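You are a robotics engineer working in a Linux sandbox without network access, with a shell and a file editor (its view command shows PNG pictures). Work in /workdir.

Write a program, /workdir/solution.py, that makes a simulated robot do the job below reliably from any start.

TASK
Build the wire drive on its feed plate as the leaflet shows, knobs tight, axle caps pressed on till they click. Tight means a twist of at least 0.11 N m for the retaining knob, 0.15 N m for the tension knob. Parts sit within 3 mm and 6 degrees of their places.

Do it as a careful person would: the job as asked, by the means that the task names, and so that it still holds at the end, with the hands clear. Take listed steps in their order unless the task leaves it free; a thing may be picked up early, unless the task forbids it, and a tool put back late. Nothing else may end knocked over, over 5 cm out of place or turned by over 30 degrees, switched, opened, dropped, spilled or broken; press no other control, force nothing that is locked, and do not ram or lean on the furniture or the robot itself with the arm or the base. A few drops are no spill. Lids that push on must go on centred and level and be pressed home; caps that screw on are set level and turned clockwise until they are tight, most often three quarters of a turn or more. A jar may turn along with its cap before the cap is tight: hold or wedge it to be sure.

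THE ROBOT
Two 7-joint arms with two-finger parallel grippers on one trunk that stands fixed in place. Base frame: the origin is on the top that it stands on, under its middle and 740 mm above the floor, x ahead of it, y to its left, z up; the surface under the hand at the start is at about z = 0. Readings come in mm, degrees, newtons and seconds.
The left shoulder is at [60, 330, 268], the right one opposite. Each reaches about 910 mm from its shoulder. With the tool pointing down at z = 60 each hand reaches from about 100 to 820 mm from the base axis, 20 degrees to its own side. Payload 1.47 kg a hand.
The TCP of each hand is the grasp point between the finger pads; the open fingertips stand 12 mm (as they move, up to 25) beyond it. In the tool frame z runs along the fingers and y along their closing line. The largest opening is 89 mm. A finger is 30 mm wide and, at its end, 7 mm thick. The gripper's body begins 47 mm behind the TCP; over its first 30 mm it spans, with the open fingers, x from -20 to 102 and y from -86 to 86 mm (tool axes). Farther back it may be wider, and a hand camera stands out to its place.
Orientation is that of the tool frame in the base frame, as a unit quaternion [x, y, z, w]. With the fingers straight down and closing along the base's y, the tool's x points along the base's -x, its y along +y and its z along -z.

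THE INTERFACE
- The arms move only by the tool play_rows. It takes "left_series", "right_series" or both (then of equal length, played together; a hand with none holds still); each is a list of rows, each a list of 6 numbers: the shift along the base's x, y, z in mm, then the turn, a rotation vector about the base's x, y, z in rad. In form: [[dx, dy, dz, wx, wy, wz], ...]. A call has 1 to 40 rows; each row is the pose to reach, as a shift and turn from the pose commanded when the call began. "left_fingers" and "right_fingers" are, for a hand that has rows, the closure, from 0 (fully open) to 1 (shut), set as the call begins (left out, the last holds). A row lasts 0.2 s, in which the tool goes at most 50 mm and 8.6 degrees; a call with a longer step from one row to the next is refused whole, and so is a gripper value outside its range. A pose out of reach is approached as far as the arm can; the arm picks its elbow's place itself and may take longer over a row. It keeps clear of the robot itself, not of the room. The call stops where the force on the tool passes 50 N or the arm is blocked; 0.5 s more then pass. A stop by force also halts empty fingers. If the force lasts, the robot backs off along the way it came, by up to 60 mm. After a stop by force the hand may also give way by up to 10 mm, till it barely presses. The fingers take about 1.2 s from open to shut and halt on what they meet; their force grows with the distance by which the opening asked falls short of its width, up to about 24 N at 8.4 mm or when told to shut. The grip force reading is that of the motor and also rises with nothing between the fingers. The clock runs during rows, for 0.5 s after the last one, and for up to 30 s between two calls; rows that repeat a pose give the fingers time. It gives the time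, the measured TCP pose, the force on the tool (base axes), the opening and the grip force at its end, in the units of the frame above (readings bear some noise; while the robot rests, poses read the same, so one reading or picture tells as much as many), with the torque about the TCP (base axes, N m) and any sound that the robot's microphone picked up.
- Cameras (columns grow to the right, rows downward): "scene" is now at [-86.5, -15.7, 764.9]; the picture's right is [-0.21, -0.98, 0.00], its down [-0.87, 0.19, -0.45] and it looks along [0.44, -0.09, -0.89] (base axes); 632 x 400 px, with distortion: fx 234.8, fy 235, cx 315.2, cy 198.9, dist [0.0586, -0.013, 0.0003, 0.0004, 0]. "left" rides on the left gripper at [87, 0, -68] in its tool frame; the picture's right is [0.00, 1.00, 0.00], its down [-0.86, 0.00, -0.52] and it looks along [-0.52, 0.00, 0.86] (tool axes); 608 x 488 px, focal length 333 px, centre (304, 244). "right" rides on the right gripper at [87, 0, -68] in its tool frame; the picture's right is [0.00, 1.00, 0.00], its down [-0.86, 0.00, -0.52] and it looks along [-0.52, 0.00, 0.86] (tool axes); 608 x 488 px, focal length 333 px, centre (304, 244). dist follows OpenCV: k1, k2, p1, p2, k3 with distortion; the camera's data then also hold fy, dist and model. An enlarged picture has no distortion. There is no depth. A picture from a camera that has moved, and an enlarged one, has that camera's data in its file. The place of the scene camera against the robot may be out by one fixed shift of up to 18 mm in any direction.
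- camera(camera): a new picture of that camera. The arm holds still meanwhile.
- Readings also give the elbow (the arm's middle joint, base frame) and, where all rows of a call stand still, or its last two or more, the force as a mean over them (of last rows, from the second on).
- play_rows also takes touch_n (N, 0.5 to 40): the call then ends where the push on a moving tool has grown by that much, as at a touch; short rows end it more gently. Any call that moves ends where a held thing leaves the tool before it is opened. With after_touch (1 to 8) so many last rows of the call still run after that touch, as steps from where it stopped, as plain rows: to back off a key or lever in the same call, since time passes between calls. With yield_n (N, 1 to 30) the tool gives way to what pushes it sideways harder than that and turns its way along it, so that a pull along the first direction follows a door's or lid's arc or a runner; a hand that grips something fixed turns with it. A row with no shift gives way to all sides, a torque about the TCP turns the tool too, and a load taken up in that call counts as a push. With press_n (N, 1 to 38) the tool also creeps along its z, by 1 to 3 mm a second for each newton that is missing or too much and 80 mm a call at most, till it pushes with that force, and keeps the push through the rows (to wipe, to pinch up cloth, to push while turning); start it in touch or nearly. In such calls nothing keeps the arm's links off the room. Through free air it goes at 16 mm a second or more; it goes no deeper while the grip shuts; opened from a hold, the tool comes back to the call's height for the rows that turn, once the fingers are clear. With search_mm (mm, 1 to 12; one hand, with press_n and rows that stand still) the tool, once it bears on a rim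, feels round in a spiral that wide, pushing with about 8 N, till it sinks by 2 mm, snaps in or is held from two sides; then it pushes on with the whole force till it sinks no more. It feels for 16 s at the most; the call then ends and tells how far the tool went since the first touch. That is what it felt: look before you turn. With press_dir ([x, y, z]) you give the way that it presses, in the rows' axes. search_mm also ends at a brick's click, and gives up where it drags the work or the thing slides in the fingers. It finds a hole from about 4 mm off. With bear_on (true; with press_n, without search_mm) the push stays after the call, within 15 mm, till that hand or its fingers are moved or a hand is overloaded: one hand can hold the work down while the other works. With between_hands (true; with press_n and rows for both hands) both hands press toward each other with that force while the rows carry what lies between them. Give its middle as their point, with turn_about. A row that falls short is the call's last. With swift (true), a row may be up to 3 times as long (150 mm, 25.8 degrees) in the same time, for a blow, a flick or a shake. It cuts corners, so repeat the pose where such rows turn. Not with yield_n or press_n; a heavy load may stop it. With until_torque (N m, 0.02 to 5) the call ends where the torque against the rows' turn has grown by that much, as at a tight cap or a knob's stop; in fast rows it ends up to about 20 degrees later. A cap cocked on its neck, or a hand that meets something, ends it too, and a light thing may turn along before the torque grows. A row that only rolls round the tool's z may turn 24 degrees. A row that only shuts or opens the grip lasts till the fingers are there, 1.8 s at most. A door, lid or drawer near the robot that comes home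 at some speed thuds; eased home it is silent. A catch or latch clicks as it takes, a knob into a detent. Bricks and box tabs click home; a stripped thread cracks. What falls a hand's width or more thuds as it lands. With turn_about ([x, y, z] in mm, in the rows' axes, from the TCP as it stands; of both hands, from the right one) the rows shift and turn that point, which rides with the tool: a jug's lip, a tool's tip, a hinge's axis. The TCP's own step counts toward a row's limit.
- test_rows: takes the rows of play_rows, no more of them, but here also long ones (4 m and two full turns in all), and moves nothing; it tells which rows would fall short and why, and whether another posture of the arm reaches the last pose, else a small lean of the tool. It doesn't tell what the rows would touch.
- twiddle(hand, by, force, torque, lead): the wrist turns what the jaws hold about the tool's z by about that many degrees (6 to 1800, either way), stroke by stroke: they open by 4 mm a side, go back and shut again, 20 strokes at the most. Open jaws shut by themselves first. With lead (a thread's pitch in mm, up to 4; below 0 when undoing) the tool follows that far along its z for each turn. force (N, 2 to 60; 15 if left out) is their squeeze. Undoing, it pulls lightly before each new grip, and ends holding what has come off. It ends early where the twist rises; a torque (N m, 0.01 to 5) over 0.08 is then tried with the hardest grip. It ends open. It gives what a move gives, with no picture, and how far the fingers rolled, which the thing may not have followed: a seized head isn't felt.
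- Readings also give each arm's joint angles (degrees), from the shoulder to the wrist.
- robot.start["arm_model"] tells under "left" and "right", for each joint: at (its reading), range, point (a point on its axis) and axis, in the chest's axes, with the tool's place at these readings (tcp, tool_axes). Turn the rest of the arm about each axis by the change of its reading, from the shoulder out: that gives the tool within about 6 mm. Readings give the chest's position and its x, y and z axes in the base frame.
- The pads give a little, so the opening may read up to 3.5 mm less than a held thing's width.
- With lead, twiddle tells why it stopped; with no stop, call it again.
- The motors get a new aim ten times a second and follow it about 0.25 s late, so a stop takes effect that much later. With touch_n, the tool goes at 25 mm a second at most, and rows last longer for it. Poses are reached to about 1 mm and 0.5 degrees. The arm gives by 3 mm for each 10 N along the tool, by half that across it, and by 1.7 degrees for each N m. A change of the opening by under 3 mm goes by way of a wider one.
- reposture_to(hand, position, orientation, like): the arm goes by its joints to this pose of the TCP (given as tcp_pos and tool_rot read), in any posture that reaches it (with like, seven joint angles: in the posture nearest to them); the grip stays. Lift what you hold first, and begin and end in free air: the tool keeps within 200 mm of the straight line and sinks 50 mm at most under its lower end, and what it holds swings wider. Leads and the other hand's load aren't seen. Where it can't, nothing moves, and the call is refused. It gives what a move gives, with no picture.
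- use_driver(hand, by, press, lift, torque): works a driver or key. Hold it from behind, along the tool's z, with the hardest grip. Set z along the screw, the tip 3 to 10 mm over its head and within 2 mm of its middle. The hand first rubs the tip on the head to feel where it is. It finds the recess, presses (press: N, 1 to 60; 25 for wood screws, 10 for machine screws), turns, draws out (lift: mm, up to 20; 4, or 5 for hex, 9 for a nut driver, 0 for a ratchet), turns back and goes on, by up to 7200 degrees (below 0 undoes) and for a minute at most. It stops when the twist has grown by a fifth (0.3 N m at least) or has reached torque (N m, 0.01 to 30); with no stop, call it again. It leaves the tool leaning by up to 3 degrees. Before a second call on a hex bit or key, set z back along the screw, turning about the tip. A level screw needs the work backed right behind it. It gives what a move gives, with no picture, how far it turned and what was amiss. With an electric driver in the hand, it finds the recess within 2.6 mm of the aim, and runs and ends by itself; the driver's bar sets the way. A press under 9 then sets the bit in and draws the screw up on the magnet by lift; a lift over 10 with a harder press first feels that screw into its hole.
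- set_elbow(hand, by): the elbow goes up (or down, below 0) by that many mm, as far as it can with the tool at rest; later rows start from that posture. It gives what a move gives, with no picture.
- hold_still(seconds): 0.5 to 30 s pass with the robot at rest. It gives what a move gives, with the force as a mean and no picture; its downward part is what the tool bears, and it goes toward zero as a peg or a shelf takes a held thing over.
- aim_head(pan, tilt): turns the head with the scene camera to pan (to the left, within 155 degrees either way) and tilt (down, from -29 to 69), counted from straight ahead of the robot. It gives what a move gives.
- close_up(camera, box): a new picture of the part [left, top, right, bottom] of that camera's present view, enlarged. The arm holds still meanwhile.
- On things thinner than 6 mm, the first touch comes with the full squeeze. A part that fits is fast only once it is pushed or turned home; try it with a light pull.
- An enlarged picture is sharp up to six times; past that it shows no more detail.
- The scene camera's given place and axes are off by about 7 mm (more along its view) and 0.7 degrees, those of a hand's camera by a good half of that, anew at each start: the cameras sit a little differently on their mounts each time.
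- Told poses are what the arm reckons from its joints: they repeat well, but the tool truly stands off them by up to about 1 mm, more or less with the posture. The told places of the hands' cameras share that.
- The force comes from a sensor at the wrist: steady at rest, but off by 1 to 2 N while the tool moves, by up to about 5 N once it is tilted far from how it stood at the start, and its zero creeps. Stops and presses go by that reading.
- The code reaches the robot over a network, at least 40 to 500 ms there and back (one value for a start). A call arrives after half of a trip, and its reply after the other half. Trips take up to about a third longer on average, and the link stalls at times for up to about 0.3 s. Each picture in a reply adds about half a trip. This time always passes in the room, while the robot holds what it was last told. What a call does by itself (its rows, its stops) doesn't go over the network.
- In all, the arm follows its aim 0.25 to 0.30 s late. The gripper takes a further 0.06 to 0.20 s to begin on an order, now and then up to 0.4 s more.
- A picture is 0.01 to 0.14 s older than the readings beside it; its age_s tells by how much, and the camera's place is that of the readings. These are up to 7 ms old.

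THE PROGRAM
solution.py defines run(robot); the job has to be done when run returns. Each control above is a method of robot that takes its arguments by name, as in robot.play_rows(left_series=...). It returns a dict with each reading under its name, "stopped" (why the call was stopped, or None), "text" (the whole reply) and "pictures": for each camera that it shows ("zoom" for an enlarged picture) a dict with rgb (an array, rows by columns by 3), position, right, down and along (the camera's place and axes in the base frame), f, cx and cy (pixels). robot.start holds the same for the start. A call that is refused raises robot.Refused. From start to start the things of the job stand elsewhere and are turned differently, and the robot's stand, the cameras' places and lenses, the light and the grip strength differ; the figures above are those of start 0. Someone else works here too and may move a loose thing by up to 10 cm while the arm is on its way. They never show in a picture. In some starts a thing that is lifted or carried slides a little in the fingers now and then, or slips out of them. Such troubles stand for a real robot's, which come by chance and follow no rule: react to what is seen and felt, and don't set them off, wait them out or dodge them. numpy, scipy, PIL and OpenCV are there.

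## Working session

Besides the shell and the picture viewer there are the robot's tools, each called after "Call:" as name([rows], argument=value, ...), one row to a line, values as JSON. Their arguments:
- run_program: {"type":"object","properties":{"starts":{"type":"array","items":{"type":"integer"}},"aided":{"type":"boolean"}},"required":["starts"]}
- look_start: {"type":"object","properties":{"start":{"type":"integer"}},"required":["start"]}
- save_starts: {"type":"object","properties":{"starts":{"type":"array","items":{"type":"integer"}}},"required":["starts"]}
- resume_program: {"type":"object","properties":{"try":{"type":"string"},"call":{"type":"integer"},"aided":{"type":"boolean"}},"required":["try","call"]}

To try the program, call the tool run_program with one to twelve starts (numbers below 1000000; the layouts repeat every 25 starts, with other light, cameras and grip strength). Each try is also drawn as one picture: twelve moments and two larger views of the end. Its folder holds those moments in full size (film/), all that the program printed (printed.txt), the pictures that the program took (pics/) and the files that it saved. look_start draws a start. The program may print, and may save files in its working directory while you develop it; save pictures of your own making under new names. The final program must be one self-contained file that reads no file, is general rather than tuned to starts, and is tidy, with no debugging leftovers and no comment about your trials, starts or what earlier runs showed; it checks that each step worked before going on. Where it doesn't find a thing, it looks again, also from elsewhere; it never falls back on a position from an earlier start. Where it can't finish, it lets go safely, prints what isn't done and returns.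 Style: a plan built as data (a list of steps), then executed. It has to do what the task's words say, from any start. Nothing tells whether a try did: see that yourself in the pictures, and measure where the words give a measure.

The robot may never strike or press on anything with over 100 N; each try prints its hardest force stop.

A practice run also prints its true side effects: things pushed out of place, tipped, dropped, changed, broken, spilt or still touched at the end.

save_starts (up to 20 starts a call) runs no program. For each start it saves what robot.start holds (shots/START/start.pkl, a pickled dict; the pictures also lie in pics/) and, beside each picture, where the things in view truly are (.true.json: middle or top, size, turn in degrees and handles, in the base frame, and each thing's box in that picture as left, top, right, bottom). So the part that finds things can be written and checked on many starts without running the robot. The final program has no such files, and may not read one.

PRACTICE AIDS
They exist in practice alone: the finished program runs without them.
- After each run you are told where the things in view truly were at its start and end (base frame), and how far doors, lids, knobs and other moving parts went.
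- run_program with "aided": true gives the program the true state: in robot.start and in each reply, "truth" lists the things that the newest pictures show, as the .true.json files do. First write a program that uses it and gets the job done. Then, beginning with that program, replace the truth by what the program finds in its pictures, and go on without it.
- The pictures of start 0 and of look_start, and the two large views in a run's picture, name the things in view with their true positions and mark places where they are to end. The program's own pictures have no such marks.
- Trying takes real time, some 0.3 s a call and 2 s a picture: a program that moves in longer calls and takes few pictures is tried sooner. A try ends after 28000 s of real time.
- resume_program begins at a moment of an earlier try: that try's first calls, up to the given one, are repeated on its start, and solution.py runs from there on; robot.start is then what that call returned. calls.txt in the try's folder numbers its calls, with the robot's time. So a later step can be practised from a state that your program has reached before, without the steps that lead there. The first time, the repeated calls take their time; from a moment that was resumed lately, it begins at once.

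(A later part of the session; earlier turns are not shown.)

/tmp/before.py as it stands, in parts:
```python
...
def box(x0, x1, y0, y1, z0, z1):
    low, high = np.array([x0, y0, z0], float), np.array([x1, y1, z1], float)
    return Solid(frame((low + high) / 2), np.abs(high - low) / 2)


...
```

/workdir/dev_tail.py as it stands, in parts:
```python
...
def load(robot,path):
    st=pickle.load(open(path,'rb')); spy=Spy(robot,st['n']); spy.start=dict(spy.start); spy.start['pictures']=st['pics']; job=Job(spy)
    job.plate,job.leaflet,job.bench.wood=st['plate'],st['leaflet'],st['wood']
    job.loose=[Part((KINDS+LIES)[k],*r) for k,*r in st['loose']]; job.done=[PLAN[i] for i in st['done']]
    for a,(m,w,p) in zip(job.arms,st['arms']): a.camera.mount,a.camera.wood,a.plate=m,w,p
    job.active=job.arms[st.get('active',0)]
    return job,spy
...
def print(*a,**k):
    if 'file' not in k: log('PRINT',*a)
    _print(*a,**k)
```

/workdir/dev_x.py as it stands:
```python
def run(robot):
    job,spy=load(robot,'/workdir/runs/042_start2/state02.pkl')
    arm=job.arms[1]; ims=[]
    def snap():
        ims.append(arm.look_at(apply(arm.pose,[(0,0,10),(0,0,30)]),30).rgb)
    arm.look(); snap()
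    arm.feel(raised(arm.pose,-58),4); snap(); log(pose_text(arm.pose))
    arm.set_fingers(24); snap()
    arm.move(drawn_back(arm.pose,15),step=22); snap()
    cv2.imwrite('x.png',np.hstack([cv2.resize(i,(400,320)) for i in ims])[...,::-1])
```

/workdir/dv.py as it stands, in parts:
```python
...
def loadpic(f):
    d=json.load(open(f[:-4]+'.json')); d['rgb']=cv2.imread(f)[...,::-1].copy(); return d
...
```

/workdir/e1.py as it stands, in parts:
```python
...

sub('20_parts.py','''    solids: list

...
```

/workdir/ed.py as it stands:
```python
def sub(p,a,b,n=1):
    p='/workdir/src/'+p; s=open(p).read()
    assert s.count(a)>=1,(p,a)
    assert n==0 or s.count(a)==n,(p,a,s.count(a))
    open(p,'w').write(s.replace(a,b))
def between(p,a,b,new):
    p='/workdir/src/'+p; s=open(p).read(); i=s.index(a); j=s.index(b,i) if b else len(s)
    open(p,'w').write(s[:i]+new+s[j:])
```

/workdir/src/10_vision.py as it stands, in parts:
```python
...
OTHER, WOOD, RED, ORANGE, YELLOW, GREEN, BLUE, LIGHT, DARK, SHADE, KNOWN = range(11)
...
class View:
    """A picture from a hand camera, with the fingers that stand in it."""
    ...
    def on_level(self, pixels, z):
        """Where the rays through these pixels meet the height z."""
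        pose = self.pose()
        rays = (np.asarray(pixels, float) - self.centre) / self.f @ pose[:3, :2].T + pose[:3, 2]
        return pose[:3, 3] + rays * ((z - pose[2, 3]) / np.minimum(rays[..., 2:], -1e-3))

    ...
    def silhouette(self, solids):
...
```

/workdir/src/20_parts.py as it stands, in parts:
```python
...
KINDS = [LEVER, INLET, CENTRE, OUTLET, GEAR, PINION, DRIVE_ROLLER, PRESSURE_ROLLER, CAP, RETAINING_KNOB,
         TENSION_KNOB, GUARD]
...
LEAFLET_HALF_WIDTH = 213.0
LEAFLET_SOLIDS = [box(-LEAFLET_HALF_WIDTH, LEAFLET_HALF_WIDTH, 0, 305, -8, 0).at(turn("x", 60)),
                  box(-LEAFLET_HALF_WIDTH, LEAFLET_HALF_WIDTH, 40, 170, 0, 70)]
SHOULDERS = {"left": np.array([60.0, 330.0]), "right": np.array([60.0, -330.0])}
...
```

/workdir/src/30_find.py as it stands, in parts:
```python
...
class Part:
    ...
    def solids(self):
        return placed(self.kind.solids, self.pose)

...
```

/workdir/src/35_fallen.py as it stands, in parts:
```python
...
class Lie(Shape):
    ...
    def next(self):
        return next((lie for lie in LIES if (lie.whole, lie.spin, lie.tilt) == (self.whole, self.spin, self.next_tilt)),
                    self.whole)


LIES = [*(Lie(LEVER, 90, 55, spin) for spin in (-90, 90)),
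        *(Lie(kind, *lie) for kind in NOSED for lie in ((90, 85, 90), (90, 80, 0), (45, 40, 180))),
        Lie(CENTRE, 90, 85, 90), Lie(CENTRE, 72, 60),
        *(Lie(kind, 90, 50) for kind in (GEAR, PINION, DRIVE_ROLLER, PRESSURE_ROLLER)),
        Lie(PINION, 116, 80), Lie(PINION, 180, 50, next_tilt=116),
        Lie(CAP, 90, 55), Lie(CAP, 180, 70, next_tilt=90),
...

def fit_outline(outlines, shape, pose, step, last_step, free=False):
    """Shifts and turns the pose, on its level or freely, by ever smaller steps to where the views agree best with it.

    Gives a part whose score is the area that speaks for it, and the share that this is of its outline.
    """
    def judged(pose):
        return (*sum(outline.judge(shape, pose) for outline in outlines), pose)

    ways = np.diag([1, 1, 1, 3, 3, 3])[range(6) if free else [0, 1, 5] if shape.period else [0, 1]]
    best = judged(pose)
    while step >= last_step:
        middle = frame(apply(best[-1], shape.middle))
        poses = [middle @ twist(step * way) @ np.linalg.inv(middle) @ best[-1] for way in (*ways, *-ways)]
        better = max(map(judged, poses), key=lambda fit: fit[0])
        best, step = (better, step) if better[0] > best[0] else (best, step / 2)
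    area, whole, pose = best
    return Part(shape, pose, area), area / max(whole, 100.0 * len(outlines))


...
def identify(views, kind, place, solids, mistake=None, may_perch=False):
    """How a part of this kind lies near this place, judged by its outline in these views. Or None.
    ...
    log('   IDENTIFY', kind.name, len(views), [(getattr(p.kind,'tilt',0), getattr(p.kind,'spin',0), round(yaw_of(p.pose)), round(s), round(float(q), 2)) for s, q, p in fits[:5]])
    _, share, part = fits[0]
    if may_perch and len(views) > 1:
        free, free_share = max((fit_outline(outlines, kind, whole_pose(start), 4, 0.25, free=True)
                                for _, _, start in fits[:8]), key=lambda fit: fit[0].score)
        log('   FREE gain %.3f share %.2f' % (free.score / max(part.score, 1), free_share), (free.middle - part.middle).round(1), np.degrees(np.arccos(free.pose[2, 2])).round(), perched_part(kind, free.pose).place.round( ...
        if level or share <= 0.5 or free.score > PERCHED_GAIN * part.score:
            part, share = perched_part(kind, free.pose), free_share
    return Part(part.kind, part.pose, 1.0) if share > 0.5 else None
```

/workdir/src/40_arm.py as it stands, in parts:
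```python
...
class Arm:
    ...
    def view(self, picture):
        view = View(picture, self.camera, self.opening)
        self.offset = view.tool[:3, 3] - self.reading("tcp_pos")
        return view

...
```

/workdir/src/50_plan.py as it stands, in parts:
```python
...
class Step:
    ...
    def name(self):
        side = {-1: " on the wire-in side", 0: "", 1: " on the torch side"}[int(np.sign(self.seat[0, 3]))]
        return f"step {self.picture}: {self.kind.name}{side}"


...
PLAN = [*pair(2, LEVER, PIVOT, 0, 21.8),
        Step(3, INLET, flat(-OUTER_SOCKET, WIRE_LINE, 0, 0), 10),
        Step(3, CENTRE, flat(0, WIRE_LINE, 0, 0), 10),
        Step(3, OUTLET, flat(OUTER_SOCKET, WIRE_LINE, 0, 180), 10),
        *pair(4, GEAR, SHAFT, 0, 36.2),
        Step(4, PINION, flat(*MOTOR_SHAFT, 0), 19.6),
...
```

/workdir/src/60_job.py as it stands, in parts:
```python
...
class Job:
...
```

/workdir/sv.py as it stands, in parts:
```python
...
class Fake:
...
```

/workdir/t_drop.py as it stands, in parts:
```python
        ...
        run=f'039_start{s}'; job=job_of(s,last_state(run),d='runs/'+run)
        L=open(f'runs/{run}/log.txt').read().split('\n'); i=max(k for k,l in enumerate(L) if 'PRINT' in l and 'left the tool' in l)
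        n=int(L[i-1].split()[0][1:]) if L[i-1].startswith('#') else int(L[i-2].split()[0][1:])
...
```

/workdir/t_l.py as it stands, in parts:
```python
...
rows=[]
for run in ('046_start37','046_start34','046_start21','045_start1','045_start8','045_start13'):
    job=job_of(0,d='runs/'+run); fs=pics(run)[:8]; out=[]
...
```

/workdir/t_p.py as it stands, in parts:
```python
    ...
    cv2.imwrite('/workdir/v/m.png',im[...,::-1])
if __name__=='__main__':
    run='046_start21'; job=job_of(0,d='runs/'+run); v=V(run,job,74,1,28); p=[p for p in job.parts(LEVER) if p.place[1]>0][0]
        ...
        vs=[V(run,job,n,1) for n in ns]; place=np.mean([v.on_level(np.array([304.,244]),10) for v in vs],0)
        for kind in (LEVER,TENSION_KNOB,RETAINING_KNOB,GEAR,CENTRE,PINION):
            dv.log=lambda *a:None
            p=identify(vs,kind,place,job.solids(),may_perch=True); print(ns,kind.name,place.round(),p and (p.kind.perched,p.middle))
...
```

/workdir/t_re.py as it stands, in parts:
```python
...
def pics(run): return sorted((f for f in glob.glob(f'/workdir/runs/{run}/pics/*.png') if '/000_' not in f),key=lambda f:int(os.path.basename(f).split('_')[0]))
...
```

View /workdir/v/m.png

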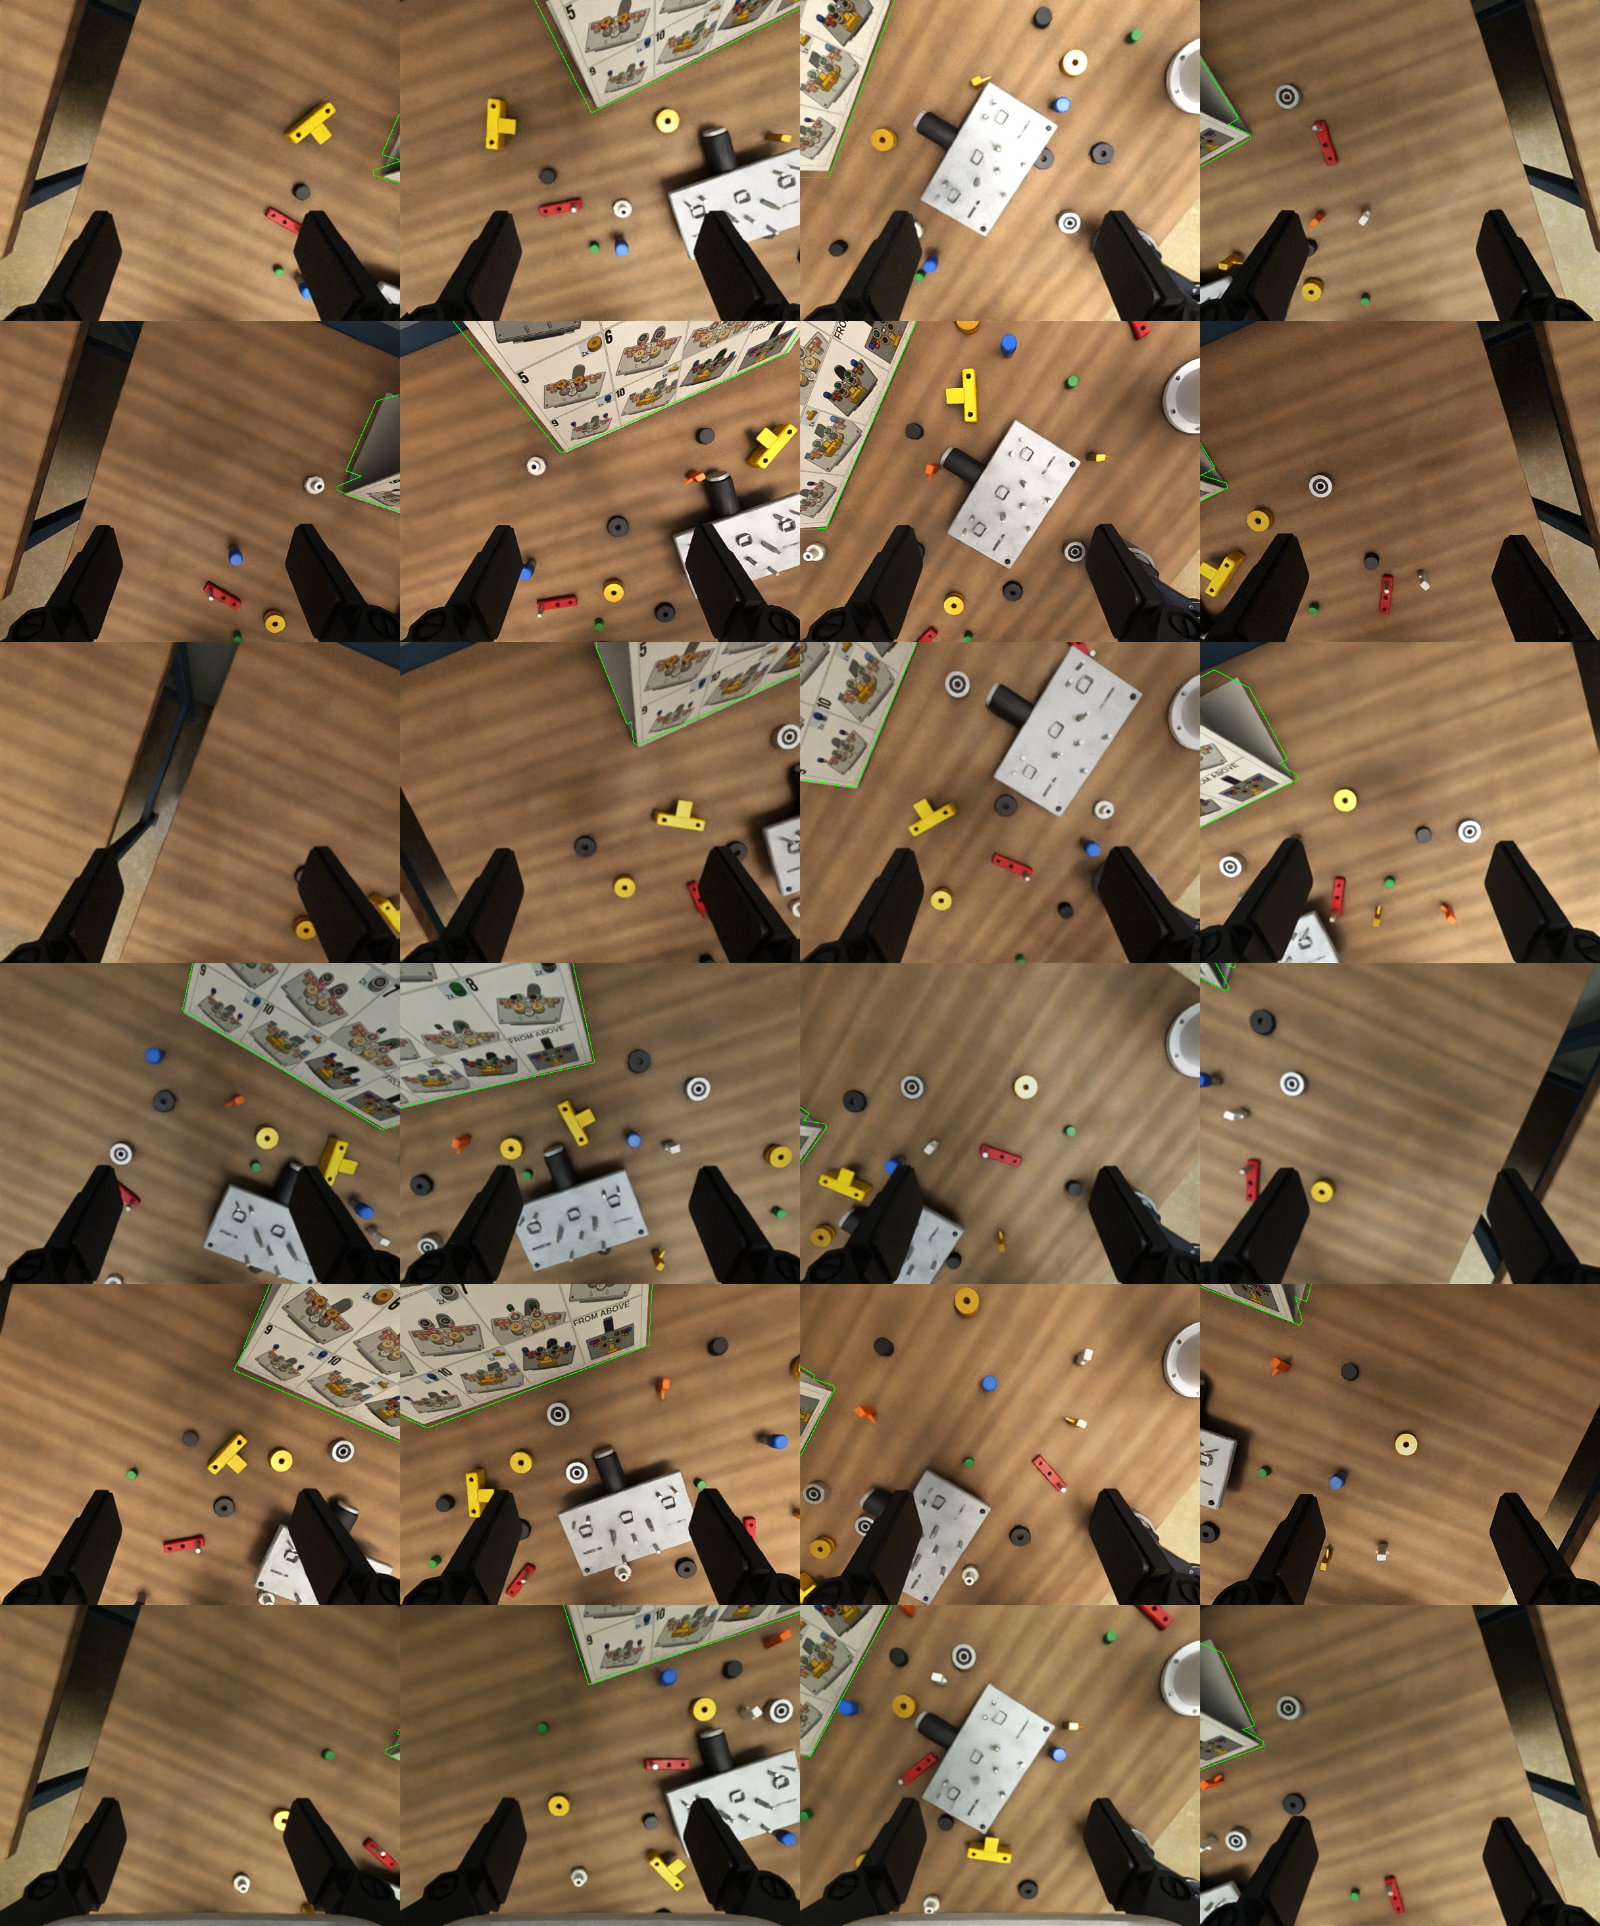

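```bash
cd /workdir && cat > e2.py <<'E'
from ed import *
sub('20_parts.py','''                  box(-LEAFLET_HALF_WIDTH, LEAFLET_HALF_WIDTH, 40, 170, 0, 70)]''','''                  box(-LEAFLET_HALF_WIDTH, LEAFLET_HALF_WIDTH, 40, 170, 0, 70),
                  box(-LEAFLET_HALF_WIDTH, LEAFLET_HALF_WIDTH, 0, 180, 0, 3)]''')
sub('35_fallen.py','''

def fit_outline(''','''
    def sharpness(self, part):
        """For each pixel of the part's outline in view, how sharp an edge there is close by; a shadow has none."""
        inside = self.view.silhouette(part.solids).astype(np.uint8)
        border = (cv2.dilate(inside, np.ones((3, 3))) > inside) & (self.colours != KNOWN)
        scale = self.view.scale(part.middle)
        fine, coarse = (cv2.GaussianBlur(np.log(self.view.smooth + 20), (0, 0), scale * blur) for blur in (0.25, 0.6))
        return cv2.dilate(np.abs(fine - coarse).mean(2), np.ones(2 * [2 * int(1.5 * scale) + 1]))[border]


def fit_outline(''')
sub('35_fallen.py','''    return Part(part.kind, part.pose, 1.0) if share > 0.5 else None''','''    sharpness = np.percentile(np.concatenate([[0], *(outline.sharpness(part) for outline in outlines)]), 35)
    log('   SHARP %.3f share %.2f' % (sharpness, share))
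    return Part(part.kind, part.pose, 1.0) if share > 0.5 else None''')
E
python3 e2.py; cat > t_q.py <<'E'
from t_p import *
import re,sys
def cases(run):
    L=open(f'runs/{run}/log.txt').read().split('\n'); fs=pics(run); k=0; seen=[]; st=None
    ncam=sum(bool(re.match(r'#\d+ (camera|close_up)',l)) for l in L); fs=fs[-ncam:]
    for l in L:
        if m:=re.match(r'== state (\d+)',l): st=int(m[1])
        if m:=re.match(r'#\d+ (camera|close_up) (\w+)',l): seen.append((fs[k],m[2]=='right')); k+=1
        if (m:=re.match(r' +IDENTIFY (.*?) (\d) (.*)',l)) and 'zoom' in seen[-1][0]:
            yield run,st,next(q for q in KINDS if q.name==m[1]),seen[-int(m[2]):],m[3][:28]
def one(c):
    run,st,kind,fs,old=c; out=[]; dv.log=lambda *a:out.append(' '.join(map(str,a)))
    st=pickle.load(open(f'runs/{run}/state{st:02d}.pkl','rb')); job=Job(Fake(st))
    job.plate,job.leaflet=st['plate'],st['leaflet']; job.done=[PLAN[i] for i in st['done']]
    for a,(m,w,p) in zip(job.arms,st['arms']): a.camera.mount,a.camera.wood,a.plate=m,w,p
    vs=[View(loadpic(f),job.arms[s].camera) for f,s in fs]
    place=np.mean([v.on_level(np.array([304.,244]),10) for v in vs],0)
    job.loose=[p for p in (Part((KINDS+LIES)[k],*r) for k,*r in st['loose']) if p.kind.whole is not kind or np.linalg.norm(p.middle-place)>90]
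    p=identify(vs,kind,place,job.solids(),may_perch=True)
    return f"{run[1:]:12}{kind.name[:9]:10}{old:29}|{out[0][out[0].index('['):][:27]:27}{''.join(o[2:] for o in out[1:])} {p and p.kind.perched}"
if __name__=='__main__':
    import multiprocessing as mp; cv2.setNumThreads(1)
    cs=[c for run in ('042_start2','042_start7','044_start11','044_start2','045_start13','045_start14','045_start3','045_start8') for c in cases(run)]
    with mp.Pool(2) as P:
        for r in P.imap(one,cs): print(r,flush=True)
E
time OMP_NUM_THREADS=1 python3 t_q.py; sed -i "s/dv.log=lambda \*a:None/dv.log=lambda *a:'SHARP' in a[0] and print(*a,end=' ')/; s/for kind in (LEVER,TENSION_KNOB,RETAINING_KNOB,GEAR,CENTRE,PINION)/for kind in (RETAINING_KNOB,GEAR,CENTRE)/" t_p.py; python3 t_p.py | grep SHARP
```

```text
42_start2   pressure  [(90, 90, -164, 3850, np.flo |[(0, 0, -72, 1470, 0.25), ( FREE gain 1.619 share 0.45 [8.5 1.  1. ] 41.0 [257.  273.6  -4.2] SHARP 0.030 share 0.45 None
42_start2   pressure  [(0, 0, 154, 4437, np.float6 |[(0, 0, 154, 3106, 0.63), ( FREE gain 1.014 share 0.64 [ 0.  0. -1.] 1.0 [242.1 304.3  -1.4] SHARP 0.083 share 0.63 False
42_start2   inlet gui [(90, 90, -148, 2053, np.flo |[(0, 0, -177, 294, 0.13), ( FREE gain 4.964 share 0.59 [  3.8   6.  -10. ] 48.0 [ 549.  -261.5  -16.1] SHARP 0.051 share 0.59 True
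42_start2   inlet gui [(90, 90, -90, 1887, np.floa |[(0, 0, 99, 99, 0.05), (0,  FREE gain 13.907 share 0.62 [  6.2  -0.3 -18. ] 18.0 [ 382.6 -279.4  -22.3] SHARP 0.056 share 0.62 True
42_start2   inlet gui [(0, 0, 1, 1719, np.float64( |[(0, 0, -1, 1732, 0.8), (0, FREE gain 1.023 share 0.82 [ 0.2  0.  -1.2] 0.0 [ 389.1 -279.2   -1.2] SHARP 0.071 share 0.80 False
42_start2   centre gu [(90, 90, 67, 1891, np.float |[(0, 0, 42, 548, 0.27), (0, FREE gain 2.168 share 0.58 [ -2.    5.  -15.2] 25.0 [ 223.8 -201.   -17.7] SHARP 0.044 share 0.58 True
42_start2   centre gu [(90, 90, 152, 1945, np.floa |[(0, 0, 15, 653, 0.32), (0, FREE gain 2.733 share 0.85 [ -0.2   3.2 -12.3] 88.0 [ 202.2 -118.9   -7.7] SHARP 0.110 share 0.85 True
42_start2   centre gu [(0, 0, 33, 1280, np.float64 |[(0, 0, 34, 1281, 0.63), (0 FREE gain 1.038 share 0.66 [ 0.2  0.  -1.5] 1.0 [ 220.9 -159.3   -1.6] SHARP 0.080 share 0.63 False
42_start2   outlet gu [(90, 90, -157, 2101, np.flo |[(0, 0, -152, 187, 0.08), ( FREE gain 9.023 share 0.75 [-0.3 -2.  -7.8] 70.0 [ 230.8 -217.4  -11.5] SHARP 0.063 share 0.75 True
42_start2   outlet gu [(0, 0, 32, 1739, np.float64 |[(0, 0, 32, 1740, 0.79), (0 FREE gain 1.029 share 0.82 [ 0.   0.  -1.2] 0.0 [ 226.6 -159.2   -1.2] SHARP 0.064 share 0.79 False
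42_start2   carrier g [(0, 0, 0, 3401, np.float64( |[(0, 0, 0, 3401, 0.89)]     FREE gain 1.038 share 0.92 [-0.2  0.  -2. ] 2.0 [ 224.  -228.1   -2.6] SHARP 0.191 share 0.89 False
42_start2   motor pin [(116, 0.0, -75, 633, np.flo |[(0, 0, 0, 609, 0.61)]      SHARP 0.026 share 0.61 False
42_start7   pressure  [(0, 0, 168, 4345, np.float6 |[(0, 0, 168, 4339, 0.75), ( FREE gain 1.012 share 0.76 [ 0.  0. -1.] 2.0 [ 247.2 -458.4   -1.5] SHARP 0.082 share 0.75 False
42_start7   pressure  [(0, 0, -146, 3717, np.float |[(0, 0, -146, 3709, 0.76),  FREE gain 1.009 share 0.76 [ 0.  0. -1.] 1.0 [ 399.7 -149.3   -1.4] SHARP 0.074 share 0.76 False
42_start7   inlet gui [(90, 0, -6, 1911, np.float6 |[(0, 0, -6, 648, 0.29), (0, FREE gain 2.711 share 0.84 [ -3.    0.3 -18.5] 86.0 [203.  475.6 -16.7] SHARP 0.063 share 0.84 True
42_start7   inlet gui [(90, 0, -60, 1915, np.float |[(0, 0, -56, 589, 0.27), (0 FREE gain 2.094 share 0.59 [ -4.2   5.  -11.7] 31.0 [357.6 460.3  -9.7] SHARP 0.048 share 0.59 True
42_start7   inlet gui [(0, 0, 121, 1832, np.float6 |[(0, 0, 121, 1833, 0.84), ( FREE gain 1.007 share 0.84 [ 0.  0. -1.] 0.0 [280.  414.6  -1. ] SHARP 0.066 share 0.84 False
44_start11  motor pin [(0, 0, 0, 2580, np.float64( |[(0, 0, 0, 2579, 0.86)]     FREE gain 1.004 share 0.86 [ 0.2 -0.  -0.5] 0.0 [441.6 174.9  -0.5] SHARP 0.173 share 0.86 False
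44_start11  drive rol [(0, 0, 0, 4368, np.float64( |[(0, 0, 0, 4362, 0.96)]     FREE gain 1.011 share 0.97 [ 0.   0.  -0.5] 0.0 [ 416.1 -280.    -0.5] SHARP 0.065 share 0.96 False
44_start11  pressure  [(0, 0, 0, 2973, np.float64( |[(0, 0, 0, 2974, 0.66)]     FREE gain 1.004 share 0.66 [-0.   0.  -0.5] 3.0 [ 369.2 -147.2   -1.6] SHARP 0.082 share 0.66 False
44_start11  axle cap  [(0, 0, 0, 1024, np.float64( |[(0, 0, 0, 996, 0.87)]      FREE gain 1.013 share 0.88 [ 0.   0.  -0.7] 1.0 [411.6 261.7  -0.9] SHARP 0.087 share 0.87 False
44_start11  axle cap  [(180, 0.0, 0, 1003, np.floa |[(0, 0, 0, 994, 0.87)]      FREE gain 1.012 share 0.88 [ 0.   0.  -0.5] 0.0 [ 391.9 -149.5   -0.5] SHARP 0.071 share 0.87 False
44_start11  axle cap  [(90, 0.0, -90, 907, np.floa |[(0, 0, 0, 794, 0.69)]      FREE gain 1.046 share 0.73 [ 0.  -0.3  0.7] 15.0 [ 379.1 -205.    -1.4] SHARP 0.077 share 0.69 False
44_start11  axle cap  [(0, 0, 0, 1016, np.float64( |[(0, 0, 0, 986, 0.86)]      FREE gain 1.023 share 0.88 [ 0.  -0.2 -1. ] 0.0 [ 400.2 -204.2   -1. ] SHARP 0.092 share 0.86 False
44_start11  retaining [(0, 0, 0, 2117, np.float64( |[(0, 0, 0, 2056, 0.88)]     FREE gain 1.022 share 0.90 [-0. -0. -1.] 3.0 [476.8 -93.4  -1.7] SHARP 0.145 share 0.88 False
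44_start11  retaining [(180, 0.0, 0, 2058, np.floa |[(0, 0, 0, 2038, 0.87)]     FREE gain 1.029 share 0.90 [ 0.   0.  -1.2] 2.0 [ 428.7 -160.7   -1.6] SHARP 0.141 share 0.87 False
44_start11  retaining [(90, 0.0, -89, 1731, np.flo |[(0, 0, 0, 1513, 0.65)]     FREE gain 1.104 share 0.73 [-0.5 -0.5  3.5] 15.0 [ 359.1 -222.4    0.3] SHARP 0.108 share 0.73 True
44_start11  retaining [(180, 0.0, 0, 2062, np.floa |[(0, 0, 0, 2042, 0.88)]     FREE gain 1.025 share 0.90 [-0.2  0.3 -1. ] 1.0 [ 353.  -250.8   -1.2] SHARP 0.136 share 0.88 False
44_start11  retaining [(90, 0.0, -89, 1744, np.flo |[(0, 0, 0, 1495, 0.64)]     FREE gain 1.111 share 0.73 [ 0.  -0.2  3.5] 17.0 [ 320.1 -223.8   -0.1] SHARP 0.114 share 0.73 True
44_start11  retaining [(0, 0, 0, 2087, np.float64( |[(0, 0, 0, 2026, 0.87)]     FREE gain 1.024 share 0.89 [-0.   0.3 -1. ] 4.0 [ 299.7 -195.4   -1.8] SHARP 0.143 share 0.87 False
44_start11  tension k [(0, 0, 0, 1861, np.float64( |[(0, 0, 0, 1861, 0.66)]     FREE gain 1.044 share 0.69 [ 0.   0.  -1.5] 1.0 [ 365.6 -265.    -1.6] SHARP 0.102 share 0.66 False
44_start11  tension k [(0, 0, 0, 1918, np.float64( |[(0, 0, 0, 1920, 0.68)]     FREE gain 1.051 share 0.72 [ 0.5  0.  -1.8] 2.0 [ 359.8 -219.4   -2. ] SHARP 0.099 share 0.68 False
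44_start11  tension k [(0, 0, 0, 1935, np.float64( |[(0, 0, 0, 1, 0.0)]         FREE gain 27.716 share 0.03 [ 0.   0.3 -1.8] 2.0 [ 360.9 -222.    -2.1] SHARP 0.094 share 0.03 None
44_start11  gear guar [(0, 0, 90, 9362, np.float64 |[(0, 0, 90, 9359, 0.92), (0 FREE gain 1.018 share 0.94 [-0.   0.  -1.5] 2.0 [ 260.4 -191.3   -2.1] SHARP 0.069 share 0.92 False
44_start2   motor pin [(180, 0.0, 0, 2033, np.floa |[(0, 0, 0, 823, 0.27)]      FREE gain 2.228 share 0.62 [-0.5 -3.5 12. ] 26.0 [257.9 334.7   6.1] SHARP 0.076 share 0.62 True
44_start2   motor pin [(180, 0.0, 0, 2034, np.floa |[(0, 0, 0, 870, 0.29)]      FREE gain 2.168 share 0.62 [ 4.   5.5 14.5] 2.0 [259.5 335.4  13.9] SHARP 0.087 share 0.62 True
44_start2   motor pin [(90, 0.0, 50, 2471, np.floa |[(0, 0, 0, 1247, 0.41)]     FREE gain 1.601 share 0.68 [ 0.5  4.  10. ] 22.0 [264.  334.9   4.7] SHARP 0.080 share 0.68 True
44_start2   motor pin [(90, 0.0, -119, 2342, np.fl |[(0, 0, 0, 1603, 0.53)]     FREE gain 1.316 share 0.70 [-0.   0.2  8. ] 3.0 [ 378.3 -241.5    7.3] SHARP 0.098 share 0.70 True
44_start2   motor pin [(0, 0, 0, 2656, np.float64( |[(0, 0, 0, 2655, 0.88)]     FREE gain 1.011 share 0.89 [ 0.  0. -1.] 0.0 [ 200.5 -158.9   -1. ] SHARP 0.164 share 0.88 False
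44_start2   drive rol [(0, 0, 0, 4257, np.float64( |[(0, 0, 0, 3462, 0.88)]     FREE gain 1.016 share 0.90 [-0.   0.  -0.7] 2.0 [395.9 -79.1  -1.3] SHARP 0.076 share 0.88 False
44_start2   pressure  [(0, 0, 0, 2920, np.float64( |[(0, 0, 0, 2919, 0.64)]     FREE gain 1.002 share 0.65 [ 0.  0. -0.] 6.0 [ 382.7 -210.9   -2. ] SHARP 0.084 share 0.64 False
45_start13  centre gu [(0, 0, 2, 1371, 0.67), (0,  |[(0, 0, 4, 1371, 0.68), (0, FREE gain 1.006 share 0.68 [ 0.   0.  -0.5] 1.0 [ 340.5 -219.2   -0.6] SHARP 0.085 share 0.68 False
45_start13  carrier g [(0, 0, 0, 3529, 0.92), (90, |[(0, 0, 0, 4, 0.0)]         FREE gain 1.325 share 0.00 [0. 0. 0.] 2.0 [ 451.6 -270.3   -0.7] SHARP 0.141 share 0.00 None
45_start13  carrier g [(0, 0, 0, 3501, 0.93), (90, |[(0, 0, 0, 3501, 0.92)]     FREE gain 1.008 share 0.93 [ 0.   0.  -0.8] 3.0 [ 436.1 -184.3   -1.9] SHARP 0.152 share 0.92 False
45_start13  pressure  [(0, 0, 0, 3313, 0.73), (90, |[(0, 0, 0, 0, -0.0)]        FREE gain -0.044 share -0.00 [-0. -0.  0.] 2.0 [ 612.1 -341.8   -0.8] SHARP 0.085 share -0.00 None
45_start13  pressure  [(0, 0, 0, 3288, 0.73), (90, |[(0, 0, 0, 3290, 0.73)]     FREE gain 1.003 share 0.73 [0.2 0.  0.2] 1.0 [ 560.9 -425.6   -0. ] SHARP 0.077 share 0.73 False
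45_start13  axle cap  [(180, 0.0, 0, 1005, 0.92),  |[(0, 0, 0, 651, 0.78)]      FREE gain 1.008 share 0.79 [ 0.  -0.  -0.5] 2.0 [367.6  62.1  -0.8] SHARP 0.058 share 0.78 False
45_start13  axle cap  [(90, 0.0, 88, 923, 0.86), ( |[(0, 0, 0, 741, 0.65)]      FREE gain 1.093 share 0.72 [0.  0.3 1. ] 17.0 [439.9 243.9  -1.3] SHARP 0.064 share 0.72 True
45_start13  axle cap  [(0, 0, 0, 1015, 0.86), (180 |[(0, 0, 0, 986, 0.86)]      FREE gain 1.011 share 0.87 [ 0.   0.  -0.5] 2.0 [440.5 242.7  -0.7] SHARP 0.073 share 0.86 False
45_start14  outlet gu [(0, 0, 53, 1747, 0.8), (0,  |[(0, 0, 52, 1747, 0.81), (0 FREE gain 1.004 share 0.81 [ 0.   0.2 -0.2] 1.0 [ 422.9 -193.5   -0.5] SHARP 0.083 share 0.81 False
45_start14  carrier g [(0, 0, 0, 3573, 0.93), (90, |[(0, 0, 0, 54, 0.04)]       FREE gain 1.072 share 0.05 [-0.2  0.   0. ] 3.0 [480.5 371.9  -1.1] SHARP 0.179 share 0.05 None
45_start3   pressure  [(90, 90, -146, 3899, 0.79), |[(0, 0, -53, 1738, 0.3), (0 FREE gain 1.401 share 0.46 [5.5 3.  2.2] 31.0 [ 673.3 -274.6   -2.9] SHARP 0.032 share 0.46 None
45_start3   pressure  [(0, 0, 32, 4316, 0.75), (0, |[(0, 0, 31, 4310, 0.75), (0 FREE gain 1.019 share 0.76 [ 0.2  0.  -1.5] 1.0 [ 227.  -129.9   -1.9] SHARP 0.077 share 0.75 False
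45_start8   pressure  [(0, 0, -70, 4264, 0.76), (0 |[(0, 0, -70, 4359, 0.76), ( FREE gain 1.016 share 0.78 [ 0.   0.2 -1. ] 1.0 [310.9 389.2  -1.5] SHARP 0.071 share 0.76 False
45_start8   pressure  [(0, 0, 180, 4313, 0.71), (0 |[(0, 0, 180, 4307, 0.71), ( FREE gain 1.012 share 0.72 [ 0.  0. -1.] 3.0 [198.9 -20.1  -1.5] SHARP 0.102 share 0.71 False
45_start8   pressure  [(0, 0, 153, 4190, 0.74), (0 |[(0, 0, 153, 4189, 0.73), ( FREE gain 1.030 share 0.76 [ 0.2  0.  -1.8] 1.0 [227.2  43.3  -2.1] SHARP 0.088 share 0.73 False
45_start8   pressure  [(0, 0, 151, 4208, 0.74), (0 |[(0, 0, 152, 4209, 0.74), ( FREE gain 1.027 share 0.76 [ 0.  0. -2.] 0.0 [217.3  46.   -2. ] SHARP 0.091 share 0.74 False
   SHARP 0.079 share 0.82
   SHARP 0.079 share 0.82
   SHARP 0.076 share 0.81
   SHARP 0.101 share 0.26 (91, 95) retaining knob [ 601. -250.   10.] None
   SHARP 0.091 share 0.23 (91, 95) carrier gear [ 601. -250.   10.] None
   SHARP 0.094 share 0.38 (91, 95) centre guide [ 601. -250.   10.] None
   SHARP 0.028 share 0.54 (99, 101, 103) retaining knob [365. -37.  10.] (False, array([361.5 , -59.24,   8.  ]))
   SHARP 0.028 share 0.57 (99, 101, 103) carrier gear [365. -37.  10.] (False, array([369.  , -56.99,  19.5 ]))
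   SHARP 0.029 share 0.57 (99, 101, 103) centre guide [365. -37.  10.] (False, array([363.  , -61.99,   6.  ]))
   SHARP 0.028 share 0.51 (111, 113, 116) retaining knob [365. -37.  10.] (False, array([364.52, -63.1 ,   8.  ]))
   SHARP 0.025 share 0.45 (111, 113, 116) carrier gear [365. -37.  10.] None
   SHARP 0.031 share 0.59 (111, 113, 116) centre guide [365. -37.  10.] (False, array([360.27, -68.1 ,   6.  ]))
   SHARP 0.028 share 0.57 (116, 123, 125) retaining knob [370. -34.  10.] (False, array([364.4 , -62.51,   8.  ]))
   SHARP 0.027 share 0.51 (116, 123, 125) carrier gear [370. -34.  10.] (False, array([359.65, -68.76,   5.  ]))
   SHARP 0.030 share 0.64 (116, 123, 125) centre guide [370. -34.  10.] (False, array([364.4 , -68.26,   6.  ]))
real	0m32.449s
user	0m59.928s
sys	0m1.667s
```

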